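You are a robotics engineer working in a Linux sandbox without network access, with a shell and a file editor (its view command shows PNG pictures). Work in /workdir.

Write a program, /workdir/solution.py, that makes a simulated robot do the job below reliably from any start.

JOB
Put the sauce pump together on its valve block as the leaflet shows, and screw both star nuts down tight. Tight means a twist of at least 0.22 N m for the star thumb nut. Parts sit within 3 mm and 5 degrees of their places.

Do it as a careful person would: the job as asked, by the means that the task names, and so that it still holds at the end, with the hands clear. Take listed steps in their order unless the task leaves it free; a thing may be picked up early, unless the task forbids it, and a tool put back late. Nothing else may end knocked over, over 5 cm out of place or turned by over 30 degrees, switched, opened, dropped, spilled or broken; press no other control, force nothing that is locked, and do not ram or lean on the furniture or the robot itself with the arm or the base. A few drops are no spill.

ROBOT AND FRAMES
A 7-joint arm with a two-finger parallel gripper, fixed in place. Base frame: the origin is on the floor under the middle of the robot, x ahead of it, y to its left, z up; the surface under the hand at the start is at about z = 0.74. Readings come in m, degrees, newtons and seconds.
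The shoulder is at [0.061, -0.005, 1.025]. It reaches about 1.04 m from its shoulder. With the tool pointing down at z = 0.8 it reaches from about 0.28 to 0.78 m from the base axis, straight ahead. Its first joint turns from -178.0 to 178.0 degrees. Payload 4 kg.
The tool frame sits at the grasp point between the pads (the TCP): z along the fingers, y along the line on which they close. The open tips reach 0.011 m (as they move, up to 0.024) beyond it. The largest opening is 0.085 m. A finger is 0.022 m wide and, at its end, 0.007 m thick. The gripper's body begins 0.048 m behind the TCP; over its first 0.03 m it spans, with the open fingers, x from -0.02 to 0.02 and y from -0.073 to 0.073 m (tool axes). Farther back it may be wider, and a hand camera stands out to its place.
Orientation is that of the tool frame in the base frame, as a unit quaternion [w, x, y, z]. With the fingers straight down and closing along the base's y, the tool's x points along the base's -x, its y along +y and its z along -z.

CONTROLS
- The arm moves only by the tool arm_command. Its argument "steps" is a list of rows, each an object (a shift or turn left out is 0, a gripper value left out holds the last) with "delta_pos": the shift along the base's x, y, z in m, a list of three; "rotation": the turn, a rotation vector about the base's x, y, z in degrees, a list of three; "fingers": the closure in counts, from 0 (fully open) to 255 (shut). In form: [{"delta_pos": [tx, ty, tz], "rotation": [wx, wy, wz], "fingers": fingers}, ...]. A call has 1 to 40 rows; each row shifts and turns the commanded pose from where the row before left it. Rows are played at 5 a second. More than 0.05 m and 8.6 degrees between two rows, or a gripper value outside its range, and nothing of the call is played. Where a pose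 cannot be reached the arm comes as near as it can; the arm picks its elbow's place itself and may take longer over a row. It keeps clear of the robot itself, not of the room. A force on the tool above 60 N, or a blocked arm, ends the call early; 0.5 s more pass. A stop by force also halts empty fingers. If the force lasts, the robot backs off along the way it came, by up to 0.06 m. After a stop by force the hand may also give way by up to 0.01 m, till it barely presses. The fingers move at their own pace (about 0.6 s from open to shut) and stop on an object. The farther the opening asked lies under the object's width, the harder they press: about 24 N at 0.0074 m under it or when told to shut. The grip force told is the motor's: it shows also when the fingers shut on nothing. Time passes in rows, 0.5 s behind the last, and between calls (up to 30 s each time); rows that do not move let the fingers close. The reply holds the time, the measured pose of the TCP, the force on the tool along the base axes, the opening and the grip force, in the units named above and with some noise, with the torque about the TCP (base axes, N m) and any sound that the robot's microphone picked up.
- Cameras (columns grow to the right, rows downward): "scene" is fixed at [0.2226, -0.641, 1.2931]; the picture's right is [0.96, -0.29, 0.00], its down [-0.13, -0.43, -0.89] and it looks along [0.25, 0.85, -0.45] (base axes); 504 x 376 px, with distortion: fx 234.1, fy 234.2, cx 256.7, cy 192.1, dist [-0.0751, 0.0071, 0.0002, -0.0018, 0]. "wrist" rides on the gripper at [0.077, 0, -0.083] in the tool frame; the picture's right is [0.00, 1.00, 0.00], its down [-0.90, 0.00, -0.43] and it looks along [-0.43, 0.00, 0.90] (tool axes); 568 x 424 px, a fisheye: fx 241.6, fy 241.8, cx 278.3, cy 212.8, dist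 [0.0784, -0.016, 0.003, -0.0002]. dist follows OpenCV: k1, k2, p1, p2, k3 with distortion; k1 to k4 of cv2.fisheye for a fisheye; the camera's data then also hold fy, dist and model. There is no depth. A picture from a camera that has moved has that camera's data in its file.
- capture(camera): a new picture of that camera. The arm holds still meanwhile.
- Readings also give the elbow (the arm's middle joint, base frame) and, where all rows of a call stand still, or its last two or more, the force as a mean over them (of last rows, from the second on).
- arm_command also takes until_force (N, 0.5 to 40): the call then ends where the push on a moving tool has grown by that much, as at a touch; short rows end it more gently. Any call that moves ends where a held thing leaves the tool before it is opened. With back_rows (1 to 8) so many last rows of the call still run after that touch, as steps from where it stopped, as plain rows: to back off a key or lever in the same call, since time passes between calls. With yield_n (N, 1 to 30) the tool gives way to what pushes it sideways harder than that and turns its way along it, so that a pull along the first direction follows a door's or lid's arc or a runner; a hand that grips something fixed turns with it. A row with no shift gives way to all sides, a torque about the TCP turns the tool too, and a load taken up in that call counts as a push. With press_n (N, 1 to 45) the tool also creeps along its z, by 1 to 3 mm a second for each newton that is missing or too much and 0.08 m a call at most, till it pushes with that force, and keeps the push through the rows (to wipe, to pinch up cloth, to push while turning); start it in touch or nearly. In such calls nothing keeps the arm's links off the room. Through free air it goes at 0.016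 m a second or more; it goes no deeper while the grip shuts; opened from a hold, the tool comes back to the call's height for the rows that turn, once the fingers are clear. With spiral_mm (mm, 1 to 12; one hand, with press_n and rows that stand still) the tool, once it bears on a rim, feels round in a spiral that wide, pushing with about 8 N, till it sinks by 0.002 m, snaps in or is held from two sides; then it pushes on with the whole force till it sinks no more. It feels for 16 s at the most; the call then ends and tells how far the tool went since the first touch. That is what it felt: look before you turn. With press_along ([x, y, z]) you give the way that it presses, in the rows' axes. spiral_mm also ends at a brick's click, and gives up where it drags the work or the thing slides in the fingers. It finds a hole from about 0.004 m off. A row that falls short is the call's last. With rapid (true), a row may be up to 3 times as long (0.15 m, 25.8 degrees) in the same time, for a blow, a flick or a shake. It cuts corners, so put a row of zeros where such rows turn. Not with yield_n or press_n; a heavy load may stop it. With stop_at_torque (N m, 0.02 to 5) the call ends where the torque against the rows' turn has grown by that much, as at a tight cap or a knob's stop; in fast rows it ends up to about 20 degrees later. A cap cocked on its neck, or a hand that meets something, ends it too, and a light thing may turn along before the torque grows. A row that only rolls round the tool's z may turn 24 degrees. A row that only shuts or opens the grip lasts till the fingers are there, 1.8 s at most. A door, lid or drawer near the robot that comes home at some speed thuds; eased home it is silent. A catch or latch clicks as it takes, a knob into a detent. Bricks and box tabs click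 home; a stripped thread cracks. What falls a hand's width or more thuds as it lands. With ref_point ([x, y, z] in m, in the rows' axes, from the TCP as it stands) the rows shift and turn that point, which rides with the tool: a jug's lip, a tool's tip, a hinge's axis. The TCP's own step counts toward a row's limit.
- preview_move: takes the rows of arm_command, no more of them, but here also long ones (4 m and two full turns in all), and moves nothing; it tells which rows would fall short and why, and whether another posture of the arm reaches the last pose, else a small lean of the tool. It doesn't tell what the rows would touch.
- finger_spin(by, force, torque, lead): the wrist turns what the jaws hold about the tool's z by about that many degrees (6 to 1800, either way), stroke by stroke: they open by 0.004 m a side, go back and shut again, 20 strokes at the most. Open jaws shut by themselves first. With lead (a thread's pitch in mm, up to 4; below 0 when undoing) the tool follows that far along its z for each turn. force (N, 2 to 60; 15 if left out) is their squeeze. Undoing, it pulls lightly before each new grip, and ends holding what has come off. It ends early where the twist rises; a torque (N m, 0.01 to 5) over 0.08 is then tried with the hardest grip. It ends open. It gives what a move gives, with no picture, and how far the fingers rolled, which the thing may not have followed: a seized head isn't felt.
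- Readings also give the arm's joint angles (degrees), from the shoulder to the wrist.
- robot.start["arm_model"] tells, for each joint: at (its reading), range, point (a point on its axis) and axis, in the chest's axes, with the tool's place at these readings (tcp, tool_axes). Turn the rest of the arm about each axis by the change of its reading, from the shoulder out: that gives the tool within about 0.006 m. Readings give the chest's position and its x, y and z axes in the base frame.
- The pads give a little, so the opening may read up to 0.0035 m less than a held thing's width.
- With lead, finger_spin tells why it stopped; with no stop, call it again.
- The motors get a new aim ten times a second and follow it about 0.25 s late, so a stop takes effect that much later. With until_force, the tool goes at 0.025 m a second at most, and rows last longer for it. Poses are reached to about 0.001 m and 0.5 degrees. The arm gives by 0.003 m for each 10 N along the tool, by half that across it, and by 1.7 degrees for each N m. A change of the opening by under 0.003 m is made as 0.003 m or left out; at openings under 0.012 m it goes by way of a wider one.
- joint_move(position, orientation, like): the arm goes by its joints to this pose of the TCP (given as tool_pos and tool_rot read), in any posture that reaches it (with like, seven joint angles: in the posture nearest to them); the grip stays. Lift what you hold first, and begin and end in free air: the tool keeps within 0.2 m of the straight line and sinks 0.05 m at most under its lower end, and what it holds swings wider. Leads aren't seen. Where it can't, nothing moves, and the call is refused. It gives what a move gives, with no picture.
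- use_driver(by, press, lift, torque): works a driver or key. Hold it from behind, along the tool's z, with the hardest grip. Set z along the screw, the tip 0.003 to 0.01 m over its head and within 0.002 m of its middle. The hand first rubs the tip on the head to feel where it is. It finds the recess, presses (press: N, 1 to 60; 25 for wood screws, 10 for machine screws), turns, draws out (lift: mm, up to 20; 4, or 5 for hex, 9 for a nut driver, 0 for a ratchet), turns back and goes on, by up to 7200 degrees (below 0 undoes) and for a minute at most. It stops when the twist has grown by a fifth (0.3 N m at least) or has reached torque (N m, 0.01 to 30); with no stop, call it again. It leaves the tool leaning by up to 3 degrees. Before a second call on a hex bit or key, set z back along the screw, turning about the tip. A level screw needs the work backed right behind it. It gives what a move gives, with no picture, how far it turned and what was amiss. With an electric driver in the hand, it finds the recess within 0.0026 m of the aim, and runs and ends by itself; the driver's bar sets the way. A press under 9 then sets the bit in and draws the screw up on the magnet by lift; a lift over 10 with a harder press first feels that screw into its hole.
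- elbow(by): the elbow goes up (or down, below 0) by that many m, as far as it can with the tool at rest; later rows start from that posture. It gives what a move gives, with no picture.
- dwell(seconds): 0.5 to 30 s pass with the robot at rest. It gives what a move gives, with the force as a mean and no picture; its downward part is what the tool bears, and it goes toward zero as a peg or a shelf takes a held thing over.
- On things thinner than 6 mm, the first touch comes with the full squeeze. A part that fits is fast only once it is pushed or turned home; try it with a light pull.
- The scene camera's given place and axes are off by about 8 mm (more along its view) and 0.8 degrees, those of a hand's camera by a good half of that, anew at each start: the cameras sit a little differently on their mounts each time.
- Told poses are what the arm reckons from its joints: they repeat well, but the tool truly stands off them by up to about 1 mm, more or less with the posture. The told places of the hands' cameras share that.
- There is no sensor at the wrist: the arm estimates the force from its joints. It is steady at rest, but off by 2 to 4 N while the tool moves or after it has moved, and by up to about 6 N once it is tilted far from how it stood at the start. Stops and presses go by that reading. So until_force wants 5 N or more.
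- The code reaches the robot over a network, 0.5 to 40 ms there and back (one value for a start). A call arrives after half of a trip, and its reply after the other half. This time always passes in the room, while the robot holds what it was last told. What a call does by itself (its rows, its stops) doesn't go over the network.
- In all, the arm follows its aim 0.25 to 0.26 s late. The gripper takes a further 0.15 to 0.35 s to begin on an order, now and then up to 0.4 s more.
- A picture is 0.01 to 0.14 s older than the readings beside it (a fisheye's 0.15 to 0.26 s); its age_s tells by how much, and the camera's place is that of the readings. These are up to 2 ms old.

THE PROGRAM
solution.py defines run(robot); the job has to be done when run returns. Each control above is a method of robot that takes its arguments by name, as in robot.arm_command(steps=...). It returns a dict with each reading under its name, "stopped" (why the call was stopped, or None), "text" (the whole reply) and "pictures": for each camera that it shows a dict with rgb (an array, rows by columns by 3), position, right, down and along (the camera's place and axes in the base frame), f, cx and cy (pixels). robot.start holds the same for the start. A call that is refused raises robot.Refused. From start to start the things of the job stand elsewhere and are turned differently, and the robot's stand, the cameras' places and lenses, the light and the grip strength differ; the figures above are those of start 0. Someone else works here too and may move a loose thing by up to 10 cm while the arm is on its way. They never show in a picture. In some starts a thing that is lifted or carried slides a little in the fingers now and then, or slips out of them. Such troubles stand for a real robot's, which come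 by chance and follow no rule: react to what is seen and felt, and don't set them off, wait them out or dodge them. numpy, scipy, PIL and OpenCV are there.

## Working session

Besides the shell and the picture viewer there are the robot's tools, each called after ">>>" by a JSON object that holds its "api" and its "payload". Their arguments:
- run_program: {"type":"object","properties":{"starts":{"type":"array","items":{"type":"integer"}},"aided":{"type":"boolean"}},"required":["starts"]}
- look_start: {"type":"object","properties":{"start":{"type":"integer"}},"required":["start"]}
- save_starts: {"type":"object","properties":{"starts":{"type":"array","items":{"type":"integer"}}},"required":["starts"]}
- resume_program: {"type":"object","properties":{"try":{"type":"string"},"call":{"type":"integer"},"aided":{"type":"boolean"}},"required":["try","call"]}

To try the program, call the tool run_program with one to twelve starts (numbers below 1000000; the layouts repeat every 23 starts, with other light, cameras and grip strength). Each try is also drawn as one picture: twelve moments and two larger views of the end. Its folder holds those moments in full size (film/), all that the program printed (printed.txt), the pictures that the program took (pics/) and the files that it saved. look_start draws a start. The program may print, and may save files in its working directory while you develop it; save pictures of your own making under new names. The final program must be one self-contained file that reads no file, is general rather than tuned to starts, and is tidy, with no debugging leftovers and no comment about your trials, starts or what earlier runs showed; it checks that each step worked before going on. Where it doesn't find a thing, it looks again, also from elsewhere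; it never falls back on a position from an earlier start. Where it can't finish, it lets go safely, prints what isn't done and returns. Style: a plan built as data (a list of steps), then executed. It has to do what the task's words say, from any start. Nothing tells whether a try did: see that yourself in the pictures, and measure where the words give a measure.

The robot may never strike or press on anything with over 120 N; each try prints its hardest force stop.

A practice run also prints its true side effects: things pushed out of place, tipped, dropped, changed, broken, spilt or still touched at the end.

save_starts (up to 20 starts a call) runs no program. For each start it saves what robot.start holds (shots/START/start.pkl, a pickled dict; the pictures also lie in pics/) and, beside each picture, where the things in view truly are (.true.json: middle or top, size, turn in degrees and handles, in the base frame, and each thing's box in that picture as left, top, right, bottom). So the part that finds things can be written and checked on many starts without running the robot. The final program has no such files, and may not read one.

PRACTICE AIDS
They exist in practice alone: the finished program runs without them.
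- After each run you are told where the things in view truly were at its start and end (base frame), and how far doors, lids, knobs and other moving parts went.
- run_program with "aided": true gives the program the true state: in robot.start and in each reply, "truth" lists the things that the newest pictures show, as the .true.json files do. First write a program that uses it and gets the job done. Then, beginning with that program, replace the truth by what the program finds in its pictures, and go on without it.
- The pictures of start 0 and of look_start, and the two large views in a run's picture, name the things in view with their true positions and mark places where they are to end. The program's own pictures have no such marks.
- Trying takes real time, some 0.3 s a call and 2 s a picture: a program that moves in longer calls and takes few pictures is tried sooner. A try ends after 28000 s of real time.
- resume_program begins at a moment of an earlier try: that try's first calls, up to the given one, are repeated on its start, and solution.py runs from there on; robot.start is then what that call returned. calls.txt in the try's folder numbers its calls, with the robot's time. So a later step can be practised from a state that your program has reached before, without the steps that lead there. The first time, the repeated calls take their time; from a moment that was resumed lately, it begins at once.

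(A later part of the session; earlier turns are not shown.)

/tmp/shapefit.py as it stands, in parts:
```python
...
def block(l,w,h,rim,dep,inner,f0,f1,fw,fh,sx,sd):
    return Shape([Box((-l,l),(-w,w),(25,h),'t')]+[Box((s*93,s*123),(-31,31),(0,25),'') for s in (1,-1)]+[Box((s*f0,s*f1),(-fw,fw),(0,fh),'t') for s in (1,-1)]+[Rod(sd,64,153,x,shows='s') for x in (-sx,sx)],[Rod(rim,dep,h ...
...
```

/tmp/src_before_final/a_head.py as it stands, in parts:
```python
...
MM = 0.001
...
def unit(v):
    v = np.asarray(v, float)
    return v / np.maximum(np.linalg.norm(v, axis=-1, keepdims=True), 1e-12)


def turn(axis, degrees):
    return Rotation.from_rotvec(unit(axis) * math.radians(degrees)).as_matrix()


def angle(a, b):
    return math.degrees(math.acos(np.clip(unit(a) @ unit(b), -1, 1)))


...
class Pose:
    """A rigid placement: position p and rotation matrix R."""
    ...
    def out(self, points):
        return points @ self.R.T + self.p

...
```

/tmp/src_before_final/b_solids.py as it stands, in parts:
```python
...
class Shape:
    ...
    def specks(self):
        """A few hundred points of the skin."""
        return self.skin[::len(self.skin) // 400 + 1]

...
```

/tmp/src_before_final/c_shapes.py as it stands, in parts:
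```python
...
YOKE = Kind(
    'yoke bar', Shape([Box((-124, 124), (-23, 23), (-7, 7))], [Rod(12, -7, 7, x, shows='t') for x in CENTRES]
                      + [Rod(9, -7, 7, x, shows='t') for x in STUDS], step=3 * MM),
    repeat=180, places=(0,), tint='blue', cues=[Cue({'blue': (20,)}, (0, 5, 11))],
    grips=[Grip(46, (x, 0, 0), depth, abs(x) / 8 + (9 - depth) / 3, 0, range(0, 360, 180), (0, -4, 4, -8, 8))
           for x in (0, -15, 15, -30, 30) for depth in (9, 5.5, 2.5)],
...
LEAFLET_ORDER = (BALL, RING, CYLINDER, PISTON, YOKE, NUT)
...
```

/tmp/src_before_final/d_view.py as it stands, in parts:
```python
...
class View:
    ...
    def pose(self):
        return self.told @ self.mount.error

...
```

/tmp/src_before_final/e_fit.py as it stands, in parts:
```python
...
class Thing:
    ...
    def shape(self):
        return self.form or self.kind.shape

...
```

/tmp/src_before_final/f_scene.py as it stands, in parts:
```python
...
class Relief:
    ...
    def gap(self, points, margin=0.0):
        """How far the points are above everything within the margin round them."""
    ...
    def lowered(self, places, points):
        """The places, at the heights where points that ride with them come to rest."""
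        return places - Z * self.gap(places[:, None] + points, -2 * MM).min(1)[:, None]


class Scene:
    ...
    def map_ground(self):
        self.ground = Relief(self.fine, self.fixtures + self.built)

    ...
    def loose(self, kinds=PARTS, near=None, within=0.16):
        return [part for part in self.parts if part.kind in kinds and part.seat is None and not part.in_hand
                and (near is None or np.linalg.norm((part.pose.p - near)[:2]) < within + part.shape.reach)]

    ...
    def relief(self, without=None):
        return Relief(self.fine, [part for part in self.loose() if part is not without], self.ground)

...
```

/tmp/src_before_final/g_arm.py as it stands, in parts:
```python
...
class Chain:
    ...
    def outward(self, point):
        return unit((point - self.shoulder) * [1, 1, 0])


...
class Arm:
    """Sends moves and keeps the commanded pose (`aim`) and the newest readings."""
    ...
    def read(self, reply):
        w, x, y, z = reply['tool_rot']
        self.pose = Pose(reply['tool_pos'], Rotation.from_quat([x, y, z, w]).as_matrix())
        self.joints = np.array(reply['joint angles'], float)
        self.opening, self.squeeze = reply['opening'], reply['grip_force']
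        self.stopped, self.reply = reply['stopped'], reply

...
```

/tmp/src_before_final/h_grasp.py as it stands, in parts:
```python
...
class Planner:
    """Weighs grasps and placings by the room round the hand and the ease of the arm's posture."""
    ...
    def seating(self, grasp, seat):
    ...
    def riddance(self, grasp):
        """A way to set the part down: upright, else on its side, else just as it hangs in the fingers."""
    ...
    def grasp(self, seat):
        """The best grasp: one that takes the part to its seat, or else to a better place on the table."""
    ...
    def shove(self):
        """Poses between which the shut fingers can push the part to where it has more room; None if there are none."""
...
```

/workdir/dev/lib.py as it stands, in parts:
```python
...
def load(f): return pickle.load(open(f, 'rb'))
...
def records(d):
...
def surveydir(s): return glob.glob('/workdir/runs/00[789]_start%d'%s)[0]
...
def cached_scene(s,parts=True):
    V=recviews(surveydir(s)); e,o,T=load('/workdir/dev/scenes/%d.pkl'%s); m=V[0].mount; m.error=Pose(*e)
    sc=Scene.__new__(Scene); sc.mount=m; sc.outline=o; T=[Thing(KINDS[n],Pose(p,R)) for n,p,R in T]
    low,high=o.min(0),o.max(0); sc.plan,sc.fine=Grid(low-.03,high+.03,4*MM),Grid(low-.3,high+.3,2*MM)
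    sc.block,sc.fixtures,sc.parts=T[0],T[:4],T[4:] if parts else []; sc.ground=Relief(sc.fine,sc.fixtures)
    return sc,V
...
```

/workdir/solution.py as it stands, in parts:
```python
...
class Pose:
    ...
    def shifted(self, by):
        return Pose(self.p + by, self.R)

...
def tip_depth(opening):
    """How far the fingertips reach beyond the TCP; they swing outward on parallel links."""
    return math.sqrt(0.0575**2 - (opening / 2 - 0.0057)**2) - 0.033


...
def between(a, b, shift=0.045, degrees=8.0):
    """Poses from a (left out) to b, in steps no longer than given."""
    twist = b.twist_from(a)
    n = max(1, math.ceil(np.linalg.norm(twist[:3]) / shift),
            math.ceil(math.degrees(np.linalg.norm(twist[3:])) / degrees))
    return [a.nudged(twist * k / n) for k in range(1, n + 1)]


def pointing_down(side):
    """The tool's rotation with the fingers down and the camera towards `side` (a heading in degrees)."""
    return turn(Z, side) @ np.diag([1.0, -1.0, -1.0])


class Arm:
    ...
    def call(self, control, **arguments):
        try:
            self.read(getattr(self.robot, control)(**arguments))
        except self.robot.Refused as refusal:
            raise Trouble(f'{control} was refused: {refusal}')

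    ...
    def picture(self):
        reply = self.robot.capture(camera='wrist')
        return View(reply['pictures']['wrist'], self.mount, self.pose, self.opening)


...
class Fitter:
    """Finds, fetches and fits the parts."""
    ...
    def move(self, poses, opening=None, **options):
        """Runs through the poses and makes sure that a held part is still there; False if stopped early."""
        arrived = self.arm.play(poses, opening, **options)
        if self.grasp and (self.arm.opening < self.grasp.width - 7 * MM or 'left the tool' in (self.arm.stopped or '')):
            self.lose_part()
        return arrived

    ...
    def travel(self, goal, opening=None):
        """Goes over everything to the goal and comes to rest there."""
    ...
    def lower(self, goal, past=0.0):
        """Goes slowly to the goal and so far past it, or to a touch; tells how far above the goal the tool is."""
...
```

View /workdir/runs/031_start100/film.png

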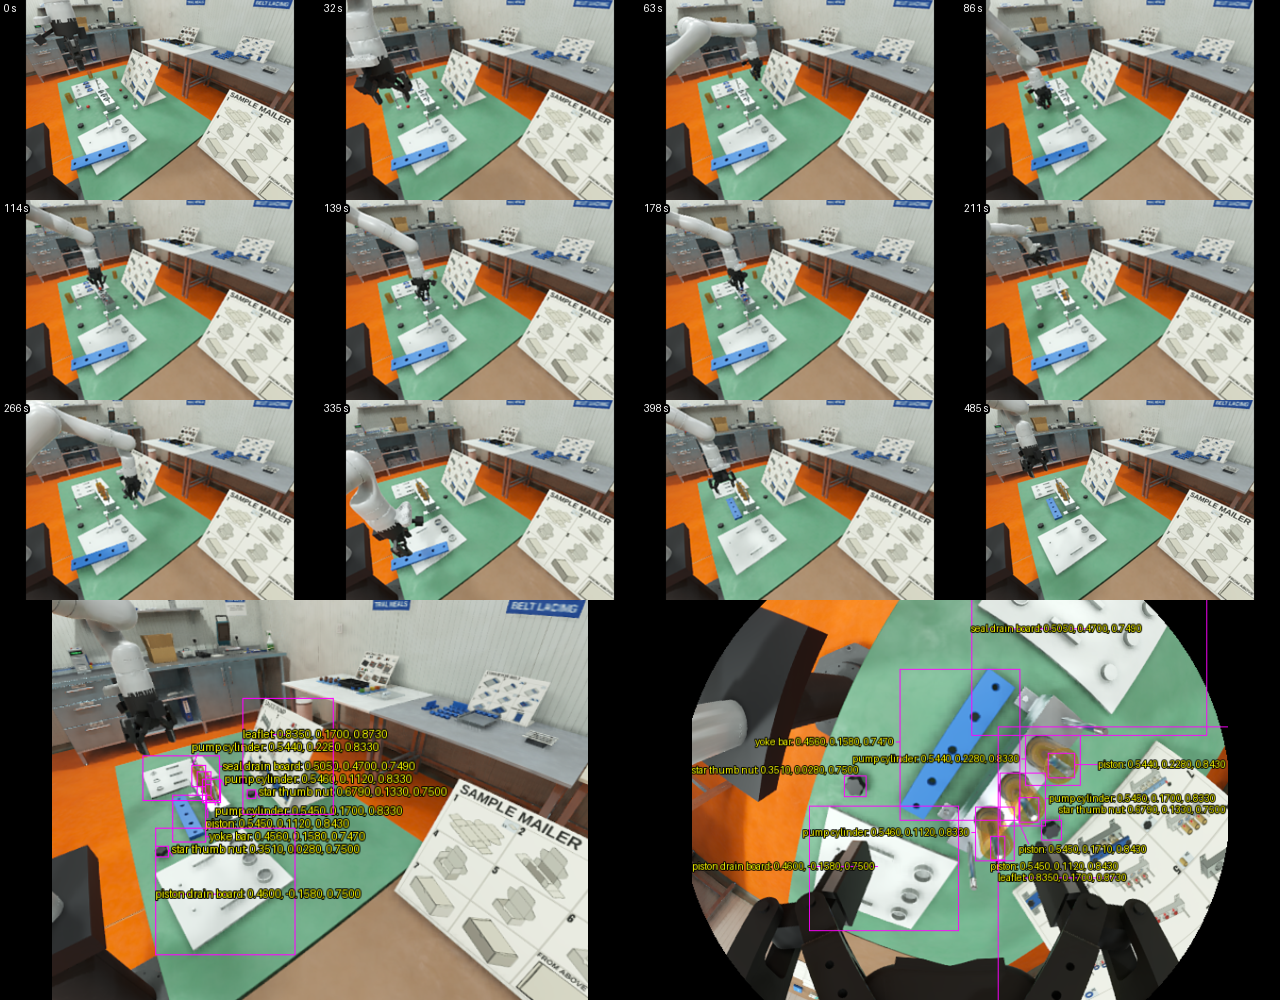

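```bash
cd /workdir; cp solution.py /workdir/dev/final_v1.py; ls runs/031_start100 | head; ls runs/031_start100/pics | wc -l; cut -c1-150 runs/031_start100/calls.txt | sed -n 225,275p; cat src/h_grasp.py
```

```text
calls.txt
film
film.png
pics
printed.txt
solution.py
232
225 303.9 s arm_command
226 305.1 s arm_command
227 306.4 s arm_command
228 306.4 s capture
229 308.7 s arm_command
230 308.8 s capture
231 310.5 s arm_command
232 310.5 s capture
233 311.7 s arm_command
234 313.8 s arm_command
235 314.9 s arm_command
236 315.0 s capture
237 316.7 s arm_command
238 316.8 s capture
239 319.6 s arm_command
240 319.6 s capture
241 320.6 s arm_command
242 321.7 s arm_command
243 322.6 s arm_command
244 327.0 s arm_command
245 328.1 s arm_command
246 329.4 s arm_command
247 329.5 s capture
248 335.2 s arm_command
249 335.2 s capture
250 336.9 s arm_command
251 336.9 s capture
252 338.5 s arm_command
253 341.3 s arm_command
254 343.1 s arm_command
255 343.1 s capture
256 344.9 s arm_command
257 344.9 s capture
258 350.1 s arm_command
259 350.1 s capture
260 351.3 s arm_command
261 352.5 s arm_command
262 353.6 s arm_command
263 360.6 s arm_command
264 360.6 s capture
265 364.5 s arm_command
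266 364.6 s capture
267 368.5 s arm_command
268 368.5 s capture
269 371.4 s arm_command
270 372.5 s arm_command
271 379.5 s arm_command
272 379.5 s capture
273 383.4 s arm_command
274 383.5 s capture
275 387.4 s arm_command
# ---------------------------------------------------------------- choosing grasps

FLIP = np.diag([1.0, -1.0, -1.0])


@dataclass
class Grasp:
    """A part as the hand takes it: the tool's pose, and the part's pose in the tool's frame."""
    part: Thing
    grip: Grip
    tool: Pose
    held: Pose
    cost: float
    opening: float = 0.0

    @property
    def kind(self):
        return self.part.kind

    @property
    def width(self):
        return self.grip.width * MM

    @property
    def release(self):
        """The opening at which the fingers are clear of the part."""
        return (self.width if self.kind.squeeze else 2 * self.kind.shape.reach) + 10 * MM

    def at(self, pose):
        """The part at that pose, shaped as it is between the fingers."""
        shape = self.kind.shape
        return Thing(self.kind, pose, form=None if self.kind.squeeze else Squashed(shape, self.width / shape.reach / 2))


@dataclass
class Placing:
    """Where a held part is to rest, and how far above that it has to be let go."""
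    cost: float = math.inf
    goal: Pose = None
    drop: float = 0.0


def crowding(tool, opening, relief):
    """0 where the hand has ample room, more as it gets tight, and infinite where it would touch."""
    tips, body = (tool.out(points) for points in hand_points(round(opening, 3)))
    for cost, margin in ((0, 6 * MM), (1.5, 4 * MM), (4, 2 * MM)):
        if relief.gap(tips, margin).min() > 0.8 * MM and relief.gap(body, 2 * margin).min() > 2 * margin:
            return cost
    return math.inf


def candidates(part):
    """Every grasp of the part that comes from above, whether there is room for it or not."""
    kind, axis = part.kind, Z if part.kind is BALL else part.pose.axis
    frame = part.pose.R
    if not kind.repeat:
        level = unit(np.cross(Z, axis)) if abs(axis[2]) < 0.999 else unit(np.cross(axis, X))
        frame = np.stack([np.cross(level, axis), level, axis], 1)
    leans = [turn(Y, lean) for lean in range(-56, 57, 8)]
    for grip in kind.grips:
        point = part.pose.p + frame @ grip.point * MM
        for spin, roll, aside in itertools.product(grip.spins, grip.rolls, {grip.aside, -grip.aside}):
            spun, rolled = frame @ turn(Z, spin), turn(X, roll)
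            closing = axis * math.cos(math.radians(spin)) if grip.endwise else spun @ Y
            down = -axis * np.sign(axis[2]) if abs(axis[2]) > 0.85 else unit(closing * closing[2] - Z)
            for lean in leans if abs(closing[2]) < 0.65 else ():
                square = np.stack([np.cross(closing, down), closing, down], 1) @ lean
                slant = angle(square @ rolled @ Z, -Z)
                if slant > 58:
                    continue
                offset = np.array([aside, 0, grip.depth]) * MM - tip_depth(grip.width * MM) * Z
                taken = Pose(part.pose.p, frame if kind.repeat else spun)
                held = Pose(point + square @ offset, square).inverse() @ taken
                if kind is BALL or (kind.reversible and held.axis[2] > 0):
                    held.R = FLIP if kind is BALL else held.R @ FLIP
                tool = Pose(point + square @ rolled @ offset, square @ rolled)
                yield Grasp(part, grip, tool, held, grip.cost + abs(roll) / 2 + (slant / 14)**1.5)


class Planner:
    """Weighs grasps and placings by the room round the hand and the ease of the arm's posture."""

    def __init__(self, arm, scene, part, failures=()):
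        self.arm, self.scene, self.part, self.failures = arm, scene, part, failures
        self.slack = float(part.in_hand)      # limits are less strict once the part is held
        self.wrist = arm.chain.inverse([arm.aim])[0][0, 6]
        self.crowded, self.relief = scene.relief(), scene.relief(without=part)

    def strain(self, tools, rise):
        """How awkward each pose is for the arm, which has to rise straight up from it."""
        chain = self.arm.chain
        q, room = chain.inverse(tools)
        room = np.minimum(room, chain.inverse([tool.shifted(rise * Z) for tool in tools])[1])
        joints = chain.forward(q)[2]
        forearm = joints[:, 3] + np.linspace(0, 1, 6)[:, None, None] * (joints[:, 5] - joints[:, 3])
        free = (room > 6) & (self.relief.gap(forearm, 0.05).min(0) > 0.05)
        costs = 4 * ramp(room, 30, 6)**2 + np.abs(q[:, 6] - self.wrist) / 150
        for failure in self.failures:
            costs += [3 * (np.linalg.norm(tool.p - failure.p) < 0.02 and abs(tool.R[:, 1] @ failure.R[:, 1]) > 0.9
                           and tool.axis @ failure.axis > 0.98) for tool in tools]
        return np.where(free, costs, math.inf)

    def obscured(self, tool, points, screen):
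        """The share of the points that a screen standing with the block would hide from the hand's camera."""
        block = self.scene.block.pose
        return screen.hides(block.into(points), block.into(tool.out(self.arm.mount.told.p))).mean()

    def placing(self, grasp, goals, drop, rise, opening):
        """The best of the goals for a part held like this."""
        tools, best = [goal @ grasp.held.inverse() for goal in goals], Placing()
        tips = hand_points(round(grasp.width, 3))[0]
        costs = self.strain(tools, rise) if tools else []
        for k in np.argsort(costs):
            if costs[k] >= best.cost:
                break
            above = max(1 * MM - self.relief.gap(tools[k].out(tips), 6 * MM).min(), 0)
            if above <= drop + (0.5 + 2.5 * self.slack) * MM:
                tool = tools[k].shifted(above * Z)
                body = goals[k].out(grasp.kind.shape.core)
                body = np.vstack([body, body + (above + 0.02) * Z])
                cost = (costs[k] + 2 * max(above - drop, 0) / MM
                        + max(crowding(tool, gape, self.relief) for gape in (grasp.width, opening))
                        + 6 * self.obscured(tool.shifted(0.02 * Z), body, ROUND_STUDS))
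                if cost < best.cost:
                    best = Placing(cost, goals[k], above)
        return best

    def seating(self, grasp, seat):
        kind = grasp.kind
        if seat is None or angle(grasp.held.axis, -Z) > kind.lean * (1 + 0.15 * self.slack):
            return Placing()
        if kind is NUT and np.linalg.norm(grasp.held.p[:2]) > 3 * MM:      # it has to turn about the tool's axis
            return Placing()
        goals = [seat @ Pose(R=turn(Z, spin)) for spin in range(0, 360, 180 if kind is YOKE else 15)]
        return self.placing(grasp, goals, kind.drop * MM, (kind.drop + kind.lead_in + 15) * MM, grasp.release)

    def room_over(self, height):
        """A map of how far each place is from the table's edge and from anything taller than that."""
        places = self.scene.plan.points(height)
        bare = self.scene.on_table(places, 0.03) & (self.relief.gap(places, 2 * MM) > 0)
        return cv2.distanceTransform(np.uint8(bare), cv2.DIST_L2, 5) * self.scene.plan.cell

    @cached_property
    def spots(self):
        """Some bare places on the table within easy reach."""
        places, room = self.scene.plan.points(0), self.room_over(MM)
        reach = np.linalg.norm((places - self.arm.chain.shoulder)[..., :2], axis=2)
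        merit = np.minimum(room, 0.09) - 0.03 * np.linalg.norm(places - self.scene.block.pose.p, axis=2)
        return self.scene.plan.peaks(np.where((room > 0.035) & (abs(reach - 0.48) < 0.15), merit, -1), 0.04, -0.5)[:4]

    def can_be_stood_up(self, lying):
        """Whether the hand could later take a part that lies like this at a slant."""
        down, level = -unit(lying.axis + 0.9 * Z), np.cross(Z, lying.axis)
        tool = Pose(lying.p - 0.035 * down, np.stack([np.cross(level, down), level, down], 1))
        return self.strain([tool], 0.045)[0] < 4 and crowding(tool, 0.05, self.relief) == 0

    def rests(self, rotations):
        """Poses in which the part, turned in those ways, would touch the table at a bare place."""
        goals = []
        for R in rotations:
            specks = self.part.shape.specks @ R.T
            goals += [Pose(p, R) for p in self.spots - Z * specks[:, 2].min()
                      if self.relief.gap(p + specks, 12 * MM).min() > -MM]
        return goals

    def staging(self, grasp, upright, drop):
        """The best way to set the part down on the table, upright or on its side."""
        back = -grasp.held.R[2]
        up = Z if upright else unit(back * [1, 1, 0])
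        can_lie = grasp.grip.lays and grasp.kind in (CYLINDER, PISTON, NUT)
        if angle(up, back) > 58.5 + 5 * self.slack or not (upright or can_lie):
            return Placing()
        goals = self.rests([turn(Z, yaw) @ swing(up, Z) for yaw in range(0, 360, 30)])
        handy = [goal for goal in goals if upright or self.can_be_stood_up(goal)]
        placing = self.placing(grasp, handy, drop, 0.04, grasp.opening)
        if not (placing.goal or upright):
            placing = self.placing(grasp, goals, drop, 0.04, grasp.opening)
            placing.cost += 30
        return placing

    def riddance(self, grasp):
        """A way to set the part down: upright, else on its side, else just as it hangs in the fingers."""
        for upright, drop in ((True, 1.5 * MM), (True, 6 * MM), (False, 6 * MM)):
            placing = self.staging(grasp, upright, drop)
            if placing.goal:
                return placing
        goals = self.rests([pointing_down(side) @ grasp.held.R for side in range(0, 360, 30)])
        return self.placing(grasp, goals, 0.025, 0.04, grasp.release)

    def room_to_take(self, grasp):
        """How tight it is for the fingers to come down round the part and close; sets the opening for that."""
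        best, swept = math.inf, crowding(grasp.tool, grasp.width, self.relief)
        for extra in (0, 8, 16, 26):
            opening = min(grasp.release + extra * MM, Arm.WIDEST)
            if swept < best:
                swept = max(swept, crowding(grasp.tool, opening, self.relief))
                cost = max(swept, crowding(grasp.tool, opening, self.crowded))
                if cost < best:
                    best, grasp.opening = cost, opening
        return best

    def grasp(self, seat):
        """The best grasp: one that takes the part to its seat, or else to a better place on the table."""
        grasps, best, least = list(candidates(self.part)), None, math.inf
        costs = np.array([grasp.cost for grasp in grasps]) + self.strain([grasp.tool for grasp in grasps], 0.045)
        onward = {}
        for k in np.argsort(costs):
            grasp = grasps[k]
            if costs[k] >= least:
                break
            key = (id(grasp.grip), *np.round(grasp.held.p / MM), *np.round(grasp.held.axis * 50))
            if costs[k] + onward.get(key, 0) >= least:
                continue
            grasp.cost = costs[k] + self.room_to_take(grasp)
            if grasp.cost < least:
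                grasp.cost += 4 * self.obscured(grasp.tool, self.part.pose.out(self.part.shape.core), ROUND_BLOCK)
            if grasp.cost < least and key not in onward:
                onward[key] = min(self.seating(grasp, seat).cost, 100)      # at worst, it is moved just as it lies
                for upright, drop, extra in ((True, 1.5 * MM, 12), (False, 4 * MM, 30)):
                    if onward[key] > extra:
                        onward[key] = min(onward[key], extra + self.staging(grasp, upright, drop).cost)
            grasp.cost += onward.get(key, 0)
            if grasp.cost < least:
                best, least = grasp, grasp.cost
        return best

    def shove(self):
        """Poses between which the shut fingers can push the part to where it has more room; None if there are none."""
        middle, specks = self.part.pose.p, self.part.pose.out(self.part.shape.specks)
        low = specks[:, 2].min()
        room, best, least = self.room_over(low - TABLE + 2 * MM), None, math.inf
        for bearing in range(0, 360, 10):
            way = turn(Z, bearing) @ X
            slides = np.arange(0.02, 0.11, 0.01)[:, None] * way
            slides = slides[np.cumprod(self.relief.gap(specks + slides[:, None], -4 * MM).min(1) > -2 * MM) > 0]
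            merits = np.minimum(room[self.scene.plan.cells(middle + slides)], 0.06) - 0.1 * slides @ way
            if not len(slides) or merits.max() < room[self.scene.plan.cells(middle)]:
                continue
            slide, behind = slides[merits.argmax()], middle + way * (((specks - middle) @ way).min() - 0.02)
            for side, lean, lift in itertools.product(range(0, 360, 90), (0, -15, 15, -30, 30), (0.15, 0.45)):
                R = turn(way, lean) @ pointing_down(bearing + side)
                tip = [*behind[:2], low + 1.5 * MM + lift * (middle[2] - low) + abs(lean) * 0.15 * MM]
                path = [Pose(tip + share * (slide + 0.01 * way) - tip_depth(0) * R[:, 2], R) for share in (0, 0.5, 1)]
                cost = abs(lean) / 15 + lift - 200 * merits.max()
                if cost < least:
                    cost += max(crowding(tool, 0, self.relief) for tool in path) + crowding(path[0], 0, self.crowded)
                if cost < least:
                    cost += self.strain(path, 0.045).max()
                if cost < least:
                    best, least = (path[0], path[-1]), cost
        return best
```

```bash
cd /workdir && grep -h "left the fingers" runs/0{14,19,20,21,25,26,29,30}_start*/log.txt runs/031*/printed.txt | sed 's/.*: the //' | sort | uniq -c; ls -d runs/0{14,19,20,21,25,26,29,30,31}_start* | wc -l; cat dev/test_rest.py; cat dev/t_drop.py; cat dev/mkres.py; ls dev
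```

```text
      6 piston left the fingers
      4 pump cylinder left the fingers
      4 seal ring left the fingers
      8 star thumb nut left the fingers
      2 yoke bar left the fingers
63
# test_rest.py KIND TILT N : plans from random rest poses
exec(open('/workdir/dev/lib.py').read())
cv2.setNumThreads(1)
class R:
    def __init__(s,st): s.start=st
kind=[k for k in PARTS if sys.argv[1] in k.name][0]; tilt=float(sys.argv[2]); N=int(sys.argv[3]); rng=np.random.default_rng(int(sys.argv[4]) if len(sys.argv)>4 else 0)
import collections; C=collections.Counter(); t0=time.time()
for s in rng.choice(np.arange(23,46),N//5):
    sc,V=cached_scene(s); arm=Arm(R(records(surveydir(s))[0][2]))
    for k in LEAFLET_ORDER[:LEAFLET_ORDER.index(kind)]:
        for p,x in zip([p for p in sc.parts if p.kind is k],k.places): p.pose=sc.seat(k,x); p.seat=x
    sc.map_ground(); p=[p for p in sc.parts if p.kind is kind][0]; home=p.pose.p.copy()
    for n in range(5):
        seat=sc.seat(kind,rng.choice(kind.places)); rel=sc.relief(without=p)
        while True:
            Rm=turn(Z,rng.uniform(0,360))@turn(Y,tilt); u=rng.uniform(0,1)
            q=u*home+(1-u)*seat.p+np.r_[rng.normal(0,0.07,2),0]; sk=kind.shape.skin@Rm.T
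            q[2]=TABLE+0.2; g=rel.gap(q+sk); q[2]-=g.min()
            low=(q+sk)[:,2].min()-TABLE
            under=(q+sk)[:,2]-rel.gap(q+sk)-TABLE
            if sc.on_table(q,0.03) and (low<0.001 or (abs(low-0.008)<0.001 and (abs(under-0.008)<0.001).mean()>0.85)): break
        p.pose=Pose(q,Rm); chain=''; q0=q
        for it in range(6):
            pl=Planner(arm,sc,p); g=pl.grasp(seat)
            if not g:
                keep=sc.parts; sc.parts=[o for o in keep if o is p or o not in sc.loose(near=p.pose.p,within=0.07)]; free=Planner(arm,sc,p).grasp(seat); sc.parts=keep
                if free: chain+=' neighbour seat'; break
                path=pl.shove()
                if not path: chain+=' STUCK'; break
                chain+=' shove'; q=p.pose.p+(path[1].p-path[0].p)*0.8; p.pose=Pose(sc.ground.lowered(q[None],kind.shape.specks@p.pose.R.T)[0],p.pose.R); continue
            if pl.seating(g,seat).goal is not None: chain+=' seat'; break
            p.in_hand=True; pc=Planner(arm,sc,p).riddance(g); p.in_hand=False
            if pc.goal is None: chain+=' NOPLACE'; break
            p.pose=pc.goal; chain+=' g%d>%.0f'%(kind.grips.index(g.grip),angle(p.pose.axis,Z))
            if kind is PISTON and abs(p.pose.axis[2])<0.5:
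                R_=turn(np.cross(Z,p.pose.axis),9)@p.pose.R; p.pose=Pose(sc.ground.lowered(p.pose.p[None],p.shape.specks@R_.T)[0],R_)
        C[chain]+=1
        if not chain.endswith('seat'): print(s,q0.round(3),'block',(sc.block.pose.into(q0)*1000).round(),'r %.2f'%np.hypot(*(q0-arm.chain.shoulder)[:2]),chain,flush=True)
print(kind.name,tilt,'%.0fs'%(time.time()-t0),dict(C.most_common()))
def test(f):
    sc=f.scene
    sc.parts=[Thing(k,sc.seat(k,x),0.7,seat=x) for k in LEAFLET_ORDER[:5] for x in k.places]+[Thing(NUT,sc.seat(NUT,-108).shifted(-0.0025*Z),0.7,seat=-108)]; sc.map_ground()
    f.arm.grip(0.05); f.recover(None)
    print(carry_out(f,Step('nut',Fitter.fit_part,(NUT,108))))
# mkres.py RUNDIR TESTFILE : solution.py that knows the block and the mount of that run and runs test(f) from TESTFILE
exec(open('/workdir/dev/lib.py').read())
d=sys.argv[1]; st=dict(records(d)[0][2]); st.pop('truth',None)
st['pictures']={'wrist':{k:v for k,v in st['pictures']['wrist'].items() if k!='rgb'}}
l=[l for l in open(d+'/log.txt') if ' after ' in l][0]; n=[float(x) for x in re.findall(r'-?\d+\.?\d*',l)]
s=int(d.split('start')[1]); e,o,T=load('/workdir/dev/scenes/%d.pkl'%(23+s%23))
def plain(x):
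    if isinstance(x,np.ndarray): return x.tolist()
    if isinstance(x,dict): return {k:plain(v) for k,v in x.items()}
    if isinstance(x,(list,tuple)): return [plain(v) for v in x]
    if isinstance(x,np.generic): return x.item()
    return x
code='''
STATE=%r
def run(robot):
    np.set_printoptions(suppress=True, precision=4, linewidth=200)
    st,n,o,T=STATE
    class R0: start=st
    f=Fitter(R0); f.arm.robot=robot
    f.arm.aim=f.arm.pose; f.arm.call('dwell',seconds=0.5); f.arm.aim=f.arm.pose
    f.arm.mount.error=Pose().nudged(np.r_[np.array(n[1:4])*MM,np.radians(n[4:7])])
    K={k.name:k for k in (BLOCK,SEAL_BOARD,PISTON_BOARD,LEAFLET)+PARTS}
    sc=Scene.__new__(Scene); sc.mount=f.arm.mount; o=np.float32(o); sc.outline=o; T=[Thing(K[k],Pose(p,R),0.6) for k,p,R in T]
    T[0].pose=Pose(np.array(n[7:10])*MM,turn(Z,n[10]))
    low,high=o.min(0),o.max(0); sc.plan,sc.fine=Grid(low-.03,high+.03,4*MM),Grid(low-.3,high+.3,2*MM)
    sc.block,sc.fixtures,sc.parts=T[0],T[:4],T[4:]; sc.map_ground(); f.scene=sc
    test(f)
'''%(plain((st,n,o,T)),)
open('/workdir/solution.py','w').write(_src+code+open(sys.argv[2]).read())
base.py
build.sh
cal0.pkl
cal1.pkl
crops.py
final.py
final_v1.py
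geo.py
kin0.py
lib.py
mkres.py
scenes
show.py
sol_019.py
sub.py
sumlog.py
survey.py
t_cyl.py
t_drop.py
t_nut.py
t_nut90.py
t_tamp.py
test_find.py
test_lean.py
test_plan.py
test_rest.py
test_survey.py
trace.py
wrap.py
```

```bash
cd /workdir && cat > dev/test_yoke.py <<'EOF'
# test_yoke.py N SEED : plans for a yoke that lies next to the built block
exec(open('/workdir/dev/lib.py').read())
cv2.setNumThreads(1)
class R:
    def __init__(s,st): s.start=st
kind=YOKE; N=int(sys.argv[1]); rng=np.random.default_rng(int(sys.argv[2]))
import collections; C=collections.Counter(); t0=time.time()
for s in [31]+list(rng.choice(np.arange(23,46),N//5-1)):
    sc,V=cached_scene(s); arm=Arm(R(records(surveydir(s))[0][2]))
    for k in LEAFLET_ORDER[:LEAFLET_ORDER.index(kind)]:
        for p,x in zip([p for p in sc.parts if p.kind is k],k.places): p.pose=sc.seat(k,x); p.seat=x
    sc.map_ground(); p=[p for p in sc.parts if p.kind is kind][0]; B=sc.block.pose
    near=-np.sign(B.R[:,1]@arm.chain.outward(B.p))
    for n in range(5):
        seat=sc.seat(kind,0); rel=sc.relief(without=p)
        while True:
            x,y,yaw=rng.normal(0,0.04),near*rng.uniform(0.07,0.13)*(1 if rng.uniform()<0.85 else -1),rng.normal(0,12)
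            P=B@Pose([x,y,0.007],turn(Z,yaw))
            if rel.gap(P.out(kind.shape.skin)).min()>-0.5*MM: break
        p.pose=P; chain=''
        for it in range(6):
            pl=Planner(arm,sc,p); g=pl.grasp(seat)
            if not g:
                keep=sc.parts; sc.parts=[o for o in keep if o is p or o not in sc.loose(near=p.pose.p,within=0.07)]; free=Planner(arm,sc,p).grasp(seat); sc.parts=keep
                if free: chain+=' neighbour seat'; break
                path=pl.shove()
                if not path: chain+=' STUCK'; break
                d=(path[1].p-path[0].p); chain+=' shove'; info=(d@B.R*1000).round(),round(angle(path[0].axis,-Z))
                if '-v' in sys.argv: print('    shove',info)
                q=p.pose.p+d-0.012*unit(d); p.pose=Pose(sc.ground.lowered(q[None],kind.shape.specks@p.pose.R.T)[0],p.pose.R); continue
            if pl.seating(g,seat).goal is not None: chain+=' seat'; break
            p.in_hand=True; pc=Planner(arm,sc,p).riddance(g); p.in_hand=False
            if pc.goal is None: chain+=' NOPLACE'; break
            p.pose=pc.goal; chain+=' g%d>%.0f'%(kind.grips.index(g.grip),angle(p.pose.axis,Z))
        C[chain]+=1
        if not chain.endswith('seat') or '-v' in sys.argv: print(s,'x %.0f y %.0f yaw %.0f'%(x*1000,y*near*1000,yaw),chain,flush=True)
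print('%.0fs'%(time.time()-t0),dict(C.most_common()))
EOF
(timeout 500 python3 dev/test_yoke.py 30 0 -v > /tmp/a.txt 2>&1 & timeout 500 python3 dev/test_yoke.py 30 1 > /tmp/b.txt 2>&1; wait; cat /tmp/a.txt /tmp/b.txt)
```

```text
31 x 38 y -103 yaw -7  seat
31 x 2 y 121 yaw -15  seat
31 x -29 y 122 yaw 5  seat
31 x 14 y 107 yaw -9  seat
31 x -37 y 111 yaw -12  seat
42 x 14 y -99 yaw 9  seat
42 x 60 y 104 yaw 16  seat
    shove (array([-23.,  19.,  -0.]), 30)
    shove (array([-28., -10.,  -0.]), 0)
    shove (array([-79.,  14.,  -0.]), 15)
42 x 78 y 75 yaw 4  shove shove shove seat
42 x 53 y 92 yaw 1  seat
42 x 80 y 102 yaw -5  seat
37 x 52 y -126 yaw -3  seat
37 x 63 y -129 yaw 3  seat
37 x 49 y 79 yaw 4  STUCK
37 x 55 y -94 yaw -9  seat
37 x 23 y -116 yaw -0  seat
34 x -40 y 105 yaw 14  seat
34 x -14 y 125 yaw 21  seat
34 x -37 y 117 yaw -8  seat
    shove (array([-39.,   7.,   0.]), 30)
34 x -18 y 77 yaw -0  shove STUCK
34 x 31 y 121 yaw -17  seat
29 x -33 y 129 yaw -9  seat
29 x -53 y 128 yaw 0  seat
29 x 29 y 105 yaw 8  seat
29 x 30 y -119 yaw -3  seat
29 x 12 y 113 yaw 14  seat
30 x 25 y -119 yaw -24  seat
30 x -19 y 122 yaw 12  seat
30 x 27 y 110 yaw -13  seat
30 x -15 y 123 yaw 4  seat
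30 x -24 y 121 yaw 3  seat
11s {' seat': 27, ' shove shove shove seat': 1, ' STUCK': 1, ' shove STUCK': 1}
33 x -17 y -80 yaw -1  STUCK
34 x 42 y 76 yaw 0  STUCK
44 x 60 y -79 yaw -10  shove STUCK
11s {' seat': 26, ' STUCK': 2, ' shove seat': 1, ' shove STUCK': 1}
```

>>> {"api": "save_starts", "payload": {"starts": [100]}}

```text
shots/100: start.pkl, pics/000_scene.true.json, pics/000_wrist.true.json
```

```bash
cd /workdir && cat > dev/mkres2.py <<'EOF'
# mkres2.py START TESTFILE : solution.py for a resume, with a bare Fitter made from the saved start
exec(open('/workdir/dev/lib.py').read())
st=dict(load('/workdir/shots/%s/start.pkl'%sys.argv[1])); st.pop('truth',None)
st['pictures']={'wrist':{k:v for k,v in st['pictures']['wrist'].items() if k!='rgb'}}
def plain(x):
    if isinstance(x,np.ndarray): return x.tolist()
    if isinstance(x,dict): return {k:plain(v) for k,v in x.items()}
    if isinstance(x,(list,tuple)): return [plain(v) for v in x]
    if isinstance(x,np.generic): return x.item()
    return x
code='''
STATE=%r
def run(robot):
    np.set_printoptions(suppress=True, precision=4, linewidth=200)
    class R0: start=STATE
    f=Fitter(R0); f.arm.robot=robot
    f.arm.call('dwell',seconds=0.5); f.arm.aim=f.arm.pose
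    test(f)
'''%(plain(st),)
open('/workdir/solution.py','w').write(_src+code+open(sys.argv[2]).read())
EOF
cat > dev/t_drag.py <<'EOF'
def test(f):
    arm=f.arm
    def where():
        arm.picture(); t=[t for t in arm.truth if t['name']=='yoke bar']
        print('yoke',t and (t[0]['centre'],t[0].get('turn'),t[0].get('tilt')), 'tool',arm.pose.p); return np.array(t[0]['centre'])
    c=np.array([0.456,0.158,0.747])
    for press,way in ((6,-X),(12,X*0.5),(3,-X)):
        R=turn(Y,-10)@pointing_down(180)
        top=Pose(c+0.007*Z+0.003*Z-tip_depth(0)*R[:,2],R)
        if press==6: f.travel(top.shifted(0.2*Z),0)
        f.move(between(arm.aim,top.shifted(0.02*Z))); c=where()
        print('left',f.lower(top,4*MM),arm.reply['ft_force'])
        f.move([arm.aim]*2+between(arm.aim,arm.aim.shifted(0.04*way),4*MM),press_n=press,press_along=[0,0,-1])
        print(press,arm.stopped,arm.reply['ft_force'],arm.pose.p)
        arm.aim=arm.pose
        f.move(between(arm.aim,arm.aim.shifted(0.03*Z))); c=where()
EOF
ls shots/100 2>/dev/null
```

```text
pics
start.pkl
```

```bash
cd /workdir && python3 dev/mkres2.py 100 dev/t_drag.py && python3 -c "import ast;ast.parse(open('solution.py').read())"
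```

```text
(no output)
```

>>> {"api": "resume_program", "payload": {"try": "031_start100", "call": 264, "aided": true}}

```text
start 100: the program ran to its end; ended at 395 s after 21 calls; force stops 0; side effects: none; picture: runs/033_start100/film.png
truly, at the start (base frame, m): valve ball middle [0.429, 0.188, 0.751], turned -100.0 degrees; seal ring middle [0.493, 0.545, 0.76], turned 90.0 degrees; pump cylinder middle [0.562, 0.666, 0.775], turned 29.0 degrees; piston middle [0.377, 0.212, 0.784], turned 42.0 degrees; seal ring middle [0.493, 0.47, 0.76], turned 90.0 degrees; pump cylinder middle [0.747, 0.5, 0.775], turned -52.0 degrees; piston middle [0.485, -0.082, 0.792], turned -33.0 degrees; valve ball middle [0.691, 0.248, 0.751], turned 137.0 degrees; seal ring middle [0.493, 0.395, 0.76], turned 90.0 degrees; pump cylinder middle [0.341, 0.341, 0.775], turned -80.0 degrees; piston middle [0.68, -0.013, 0.784], turned 37.0 degrees; yoke bar middle [0.385, -0.233, 0.762], turned 163.0 degrees; star thumb nut middle [0.679, 0.133, 0.75], turned -157.0 degrees; star thumb nut middle [0.351, 0.028, 0.75], turned 179.0 degrees; piston drain board middle [0.46, -0.158, 0.75], turned -85.0 degrees
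truly, at the end (base frame, m): pump cylinder middle [0.545, 0.17, 0.833], turned -61.0 degrees; pump cylinder middle [0.544, 0.228, 0.833], turned 21.0 degrees; pump cylinder middle [0.546, 0.112, 0.833], turned -106.0 degrees; piston middle [0.545, 0.112, 0.843], turned 52.0 degrees; yoke bar middle [0.4, 0.161, 0.747], turned -90.0 degrees; star thumb nut middle [0.679, 0.133, 0.75], turned -157.0 degrees; star thumb nut middle [0.351, 0.028, 0.75], turned 179.0 degrees; piston drain board middle [0.46, -0.158, 0.75], turned -85.0 degrees; seal drain board middle [0.505, 0.47, 0.749], turned -90.0 degrees; leaflet middle [0.835, 0.17, 0.873], turned -93.0 degrees
yoke ([0.456, 0.158, 0.747], None, 180) tool [0.4537 0.1581 0.8006]
 379.1    stop lag 1.9 stopped in row 6: the force on the tool changed by as much as was asked; the commanded pose now lies on the row's line, as far along as the tool got [0.4, -0.7, 0.6]
left -0.00134887344081569 [0.4, -0.7, 0.6]
6 None [3.0, -0.3, 5.8] [0.4146 0.1597 0.7795]
yoke ([0.419, 0.16, 0.747], None, 180) tool [0.4118 0.1586 0.8077]
yoke ([0.419, 0.16, 0.747], None, 180) tool [0.4126 0.1587 0.7979]
 385.8    stop lag 3.8 stopped in row 6: the force on the tool changed by as much as was asked; the commanded pose now lies on the row's line, as far along as the tool got [-0.3, 0.5, 1.5]
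left -0.001448873440815679 [-0.3, 0.5, 1.5]
12 None [-4.2, 0.2, 12.0] [0.4336 0.1615 0.7793]
yoke ([0.437, 0.161, 0.747], None, 180) tool [0.4339 0.1604 0.8048]
yoke ([0.437, 0.161, 0.747], None, 180) tool [0.4336 0.16   0.796 ]
 391.4    stop lag 3.3 stopped in row 6: the force on the tool changed by as much as was asked; the commanded pose now lies on the row's line, as far along as the tool got [-0.5, 0.2, 1.4]
left -0.001548873440815668 [-0.5, 0.2, 1.4]
3 None [1.1, 0.5, 3.0] [0.3936 0.1607 0.7795]
yoke ([0.4, 0.161, 0.747], None, 180) tool [0.3924 0.1606 0.8089]
```

```bash
cd /workdir; for f in runs/0{14,19,20,21,25,26,29,30}_start*/log.txt; do grep -B3 "left the fingers" $f | awk -v f=$(basename $(dirname $f)) 'BEGIN{s=""} /left the fingers/{print f, s, $(NF-3); s=""; next} /^--/{next} {s=s" | "$1" "$2}'; done | cut -c1-140; cut -c1-100 runs/031_start98/calls.txt | sed -n 262,300p | tr '\n' ';'
```

```text
014_start28  | 218.3 closed | 218.3 taken | 220.2 stop cylinder
014_start28  | 492.2 hold | 492.2 seat | 494.8 stop nut
014_start28  | 667.4 closed | 667.4 taken | 668.8 stop nut
014_start29  | 213.1 closed | 213.1 taken | 214.3 stop ring
014_start31  | 237.7 hold | 237.7 seat | 241.8 stop cylinder
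014_start31  | 434.8 hold | 434.8 aside | 436.4 stop cylinder
019_start47  | 483.7 hold | 483.7 seat | 485.2 stop nut
021_start52  | 302.7 closed | 302.7 taken | 303.9 stop piston
021_start53  | 269.9 hold | 269.9 aside | 277.8 stop cylinder
021_start65  | 318.6 closed | 318.6 taken | 319.9 stop piston
021_start67  | 332.6 hold | 332.6 aside | 335.9 stop piston
026_start75  | 135.2 closed | 135.2 taken | 137.0 stop ring
026_start75  | 171.2 closed | 171.2 taken | 172.6 stop ring
026_start75  | 458.6 hold | 458.6 aside | 462.0 stop piston
026_start79  | 454.0 hold | 454.0 aside | 456.5 stop nut
026_start82  | 328.8 hold | 328.8 seat | 332.0 stop piston
026_start82  | 518.5 hold | 518.5 aside | 521.2 stop nut
029_start83  | 146.2 closed | 146.2 taken | 147.4 stop ring
029_start85  | 419.1 closed | 419.1 taken | 420.8 stop nut
029_start85  | 452.5 hold | 452.5 aside | 457.3 stop nut
029_start85  | 575.0 hold | 575.0 seat | 577.0 stop nut
030_start94  | 302.9 closed | 302.9 taken | 304.3 stop piston
262 358.8 s arm_command;263 359.9 s arm_command;264 361.4 s arm_command;265 368.5 s arm_command;266 368.6 s capture;267 372.5 s arm_command;268 372.5 s capture;269 376.4 s arm_command;270 376.4 s capture;271 389.8 s arm_command;272 389.8 s capture;273 396.4 s arm_command;274 396.4 s capture;275 402.5 s arm_command;276 405.2 s arm_command;277 406.5 s arm_command;278 406.5 s capture;279 408.3 s arm_command;280 408.3 s capture;281 414.5 s arm_command;282 414.5 s capture;283 415.5 s arm_command;284 417.2 s arm_command;285 418.5 s arm_command;286 419.6 s arm_command;287 421.5 s arm_command;288 425.1 s arm_command;289 425.1 s capture;290 426.8 s arm_command;291 426.8 s capture;292 427.9 s arm_command;293 430.1 s arm_command;294 431.4 s arm_command;295 431.4 s capture;296 433.1 s arm_command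;297 433.1 s capture;298 438.3 s arm_command;299 438.3 s capture;300 439.3 s arm_command;
```

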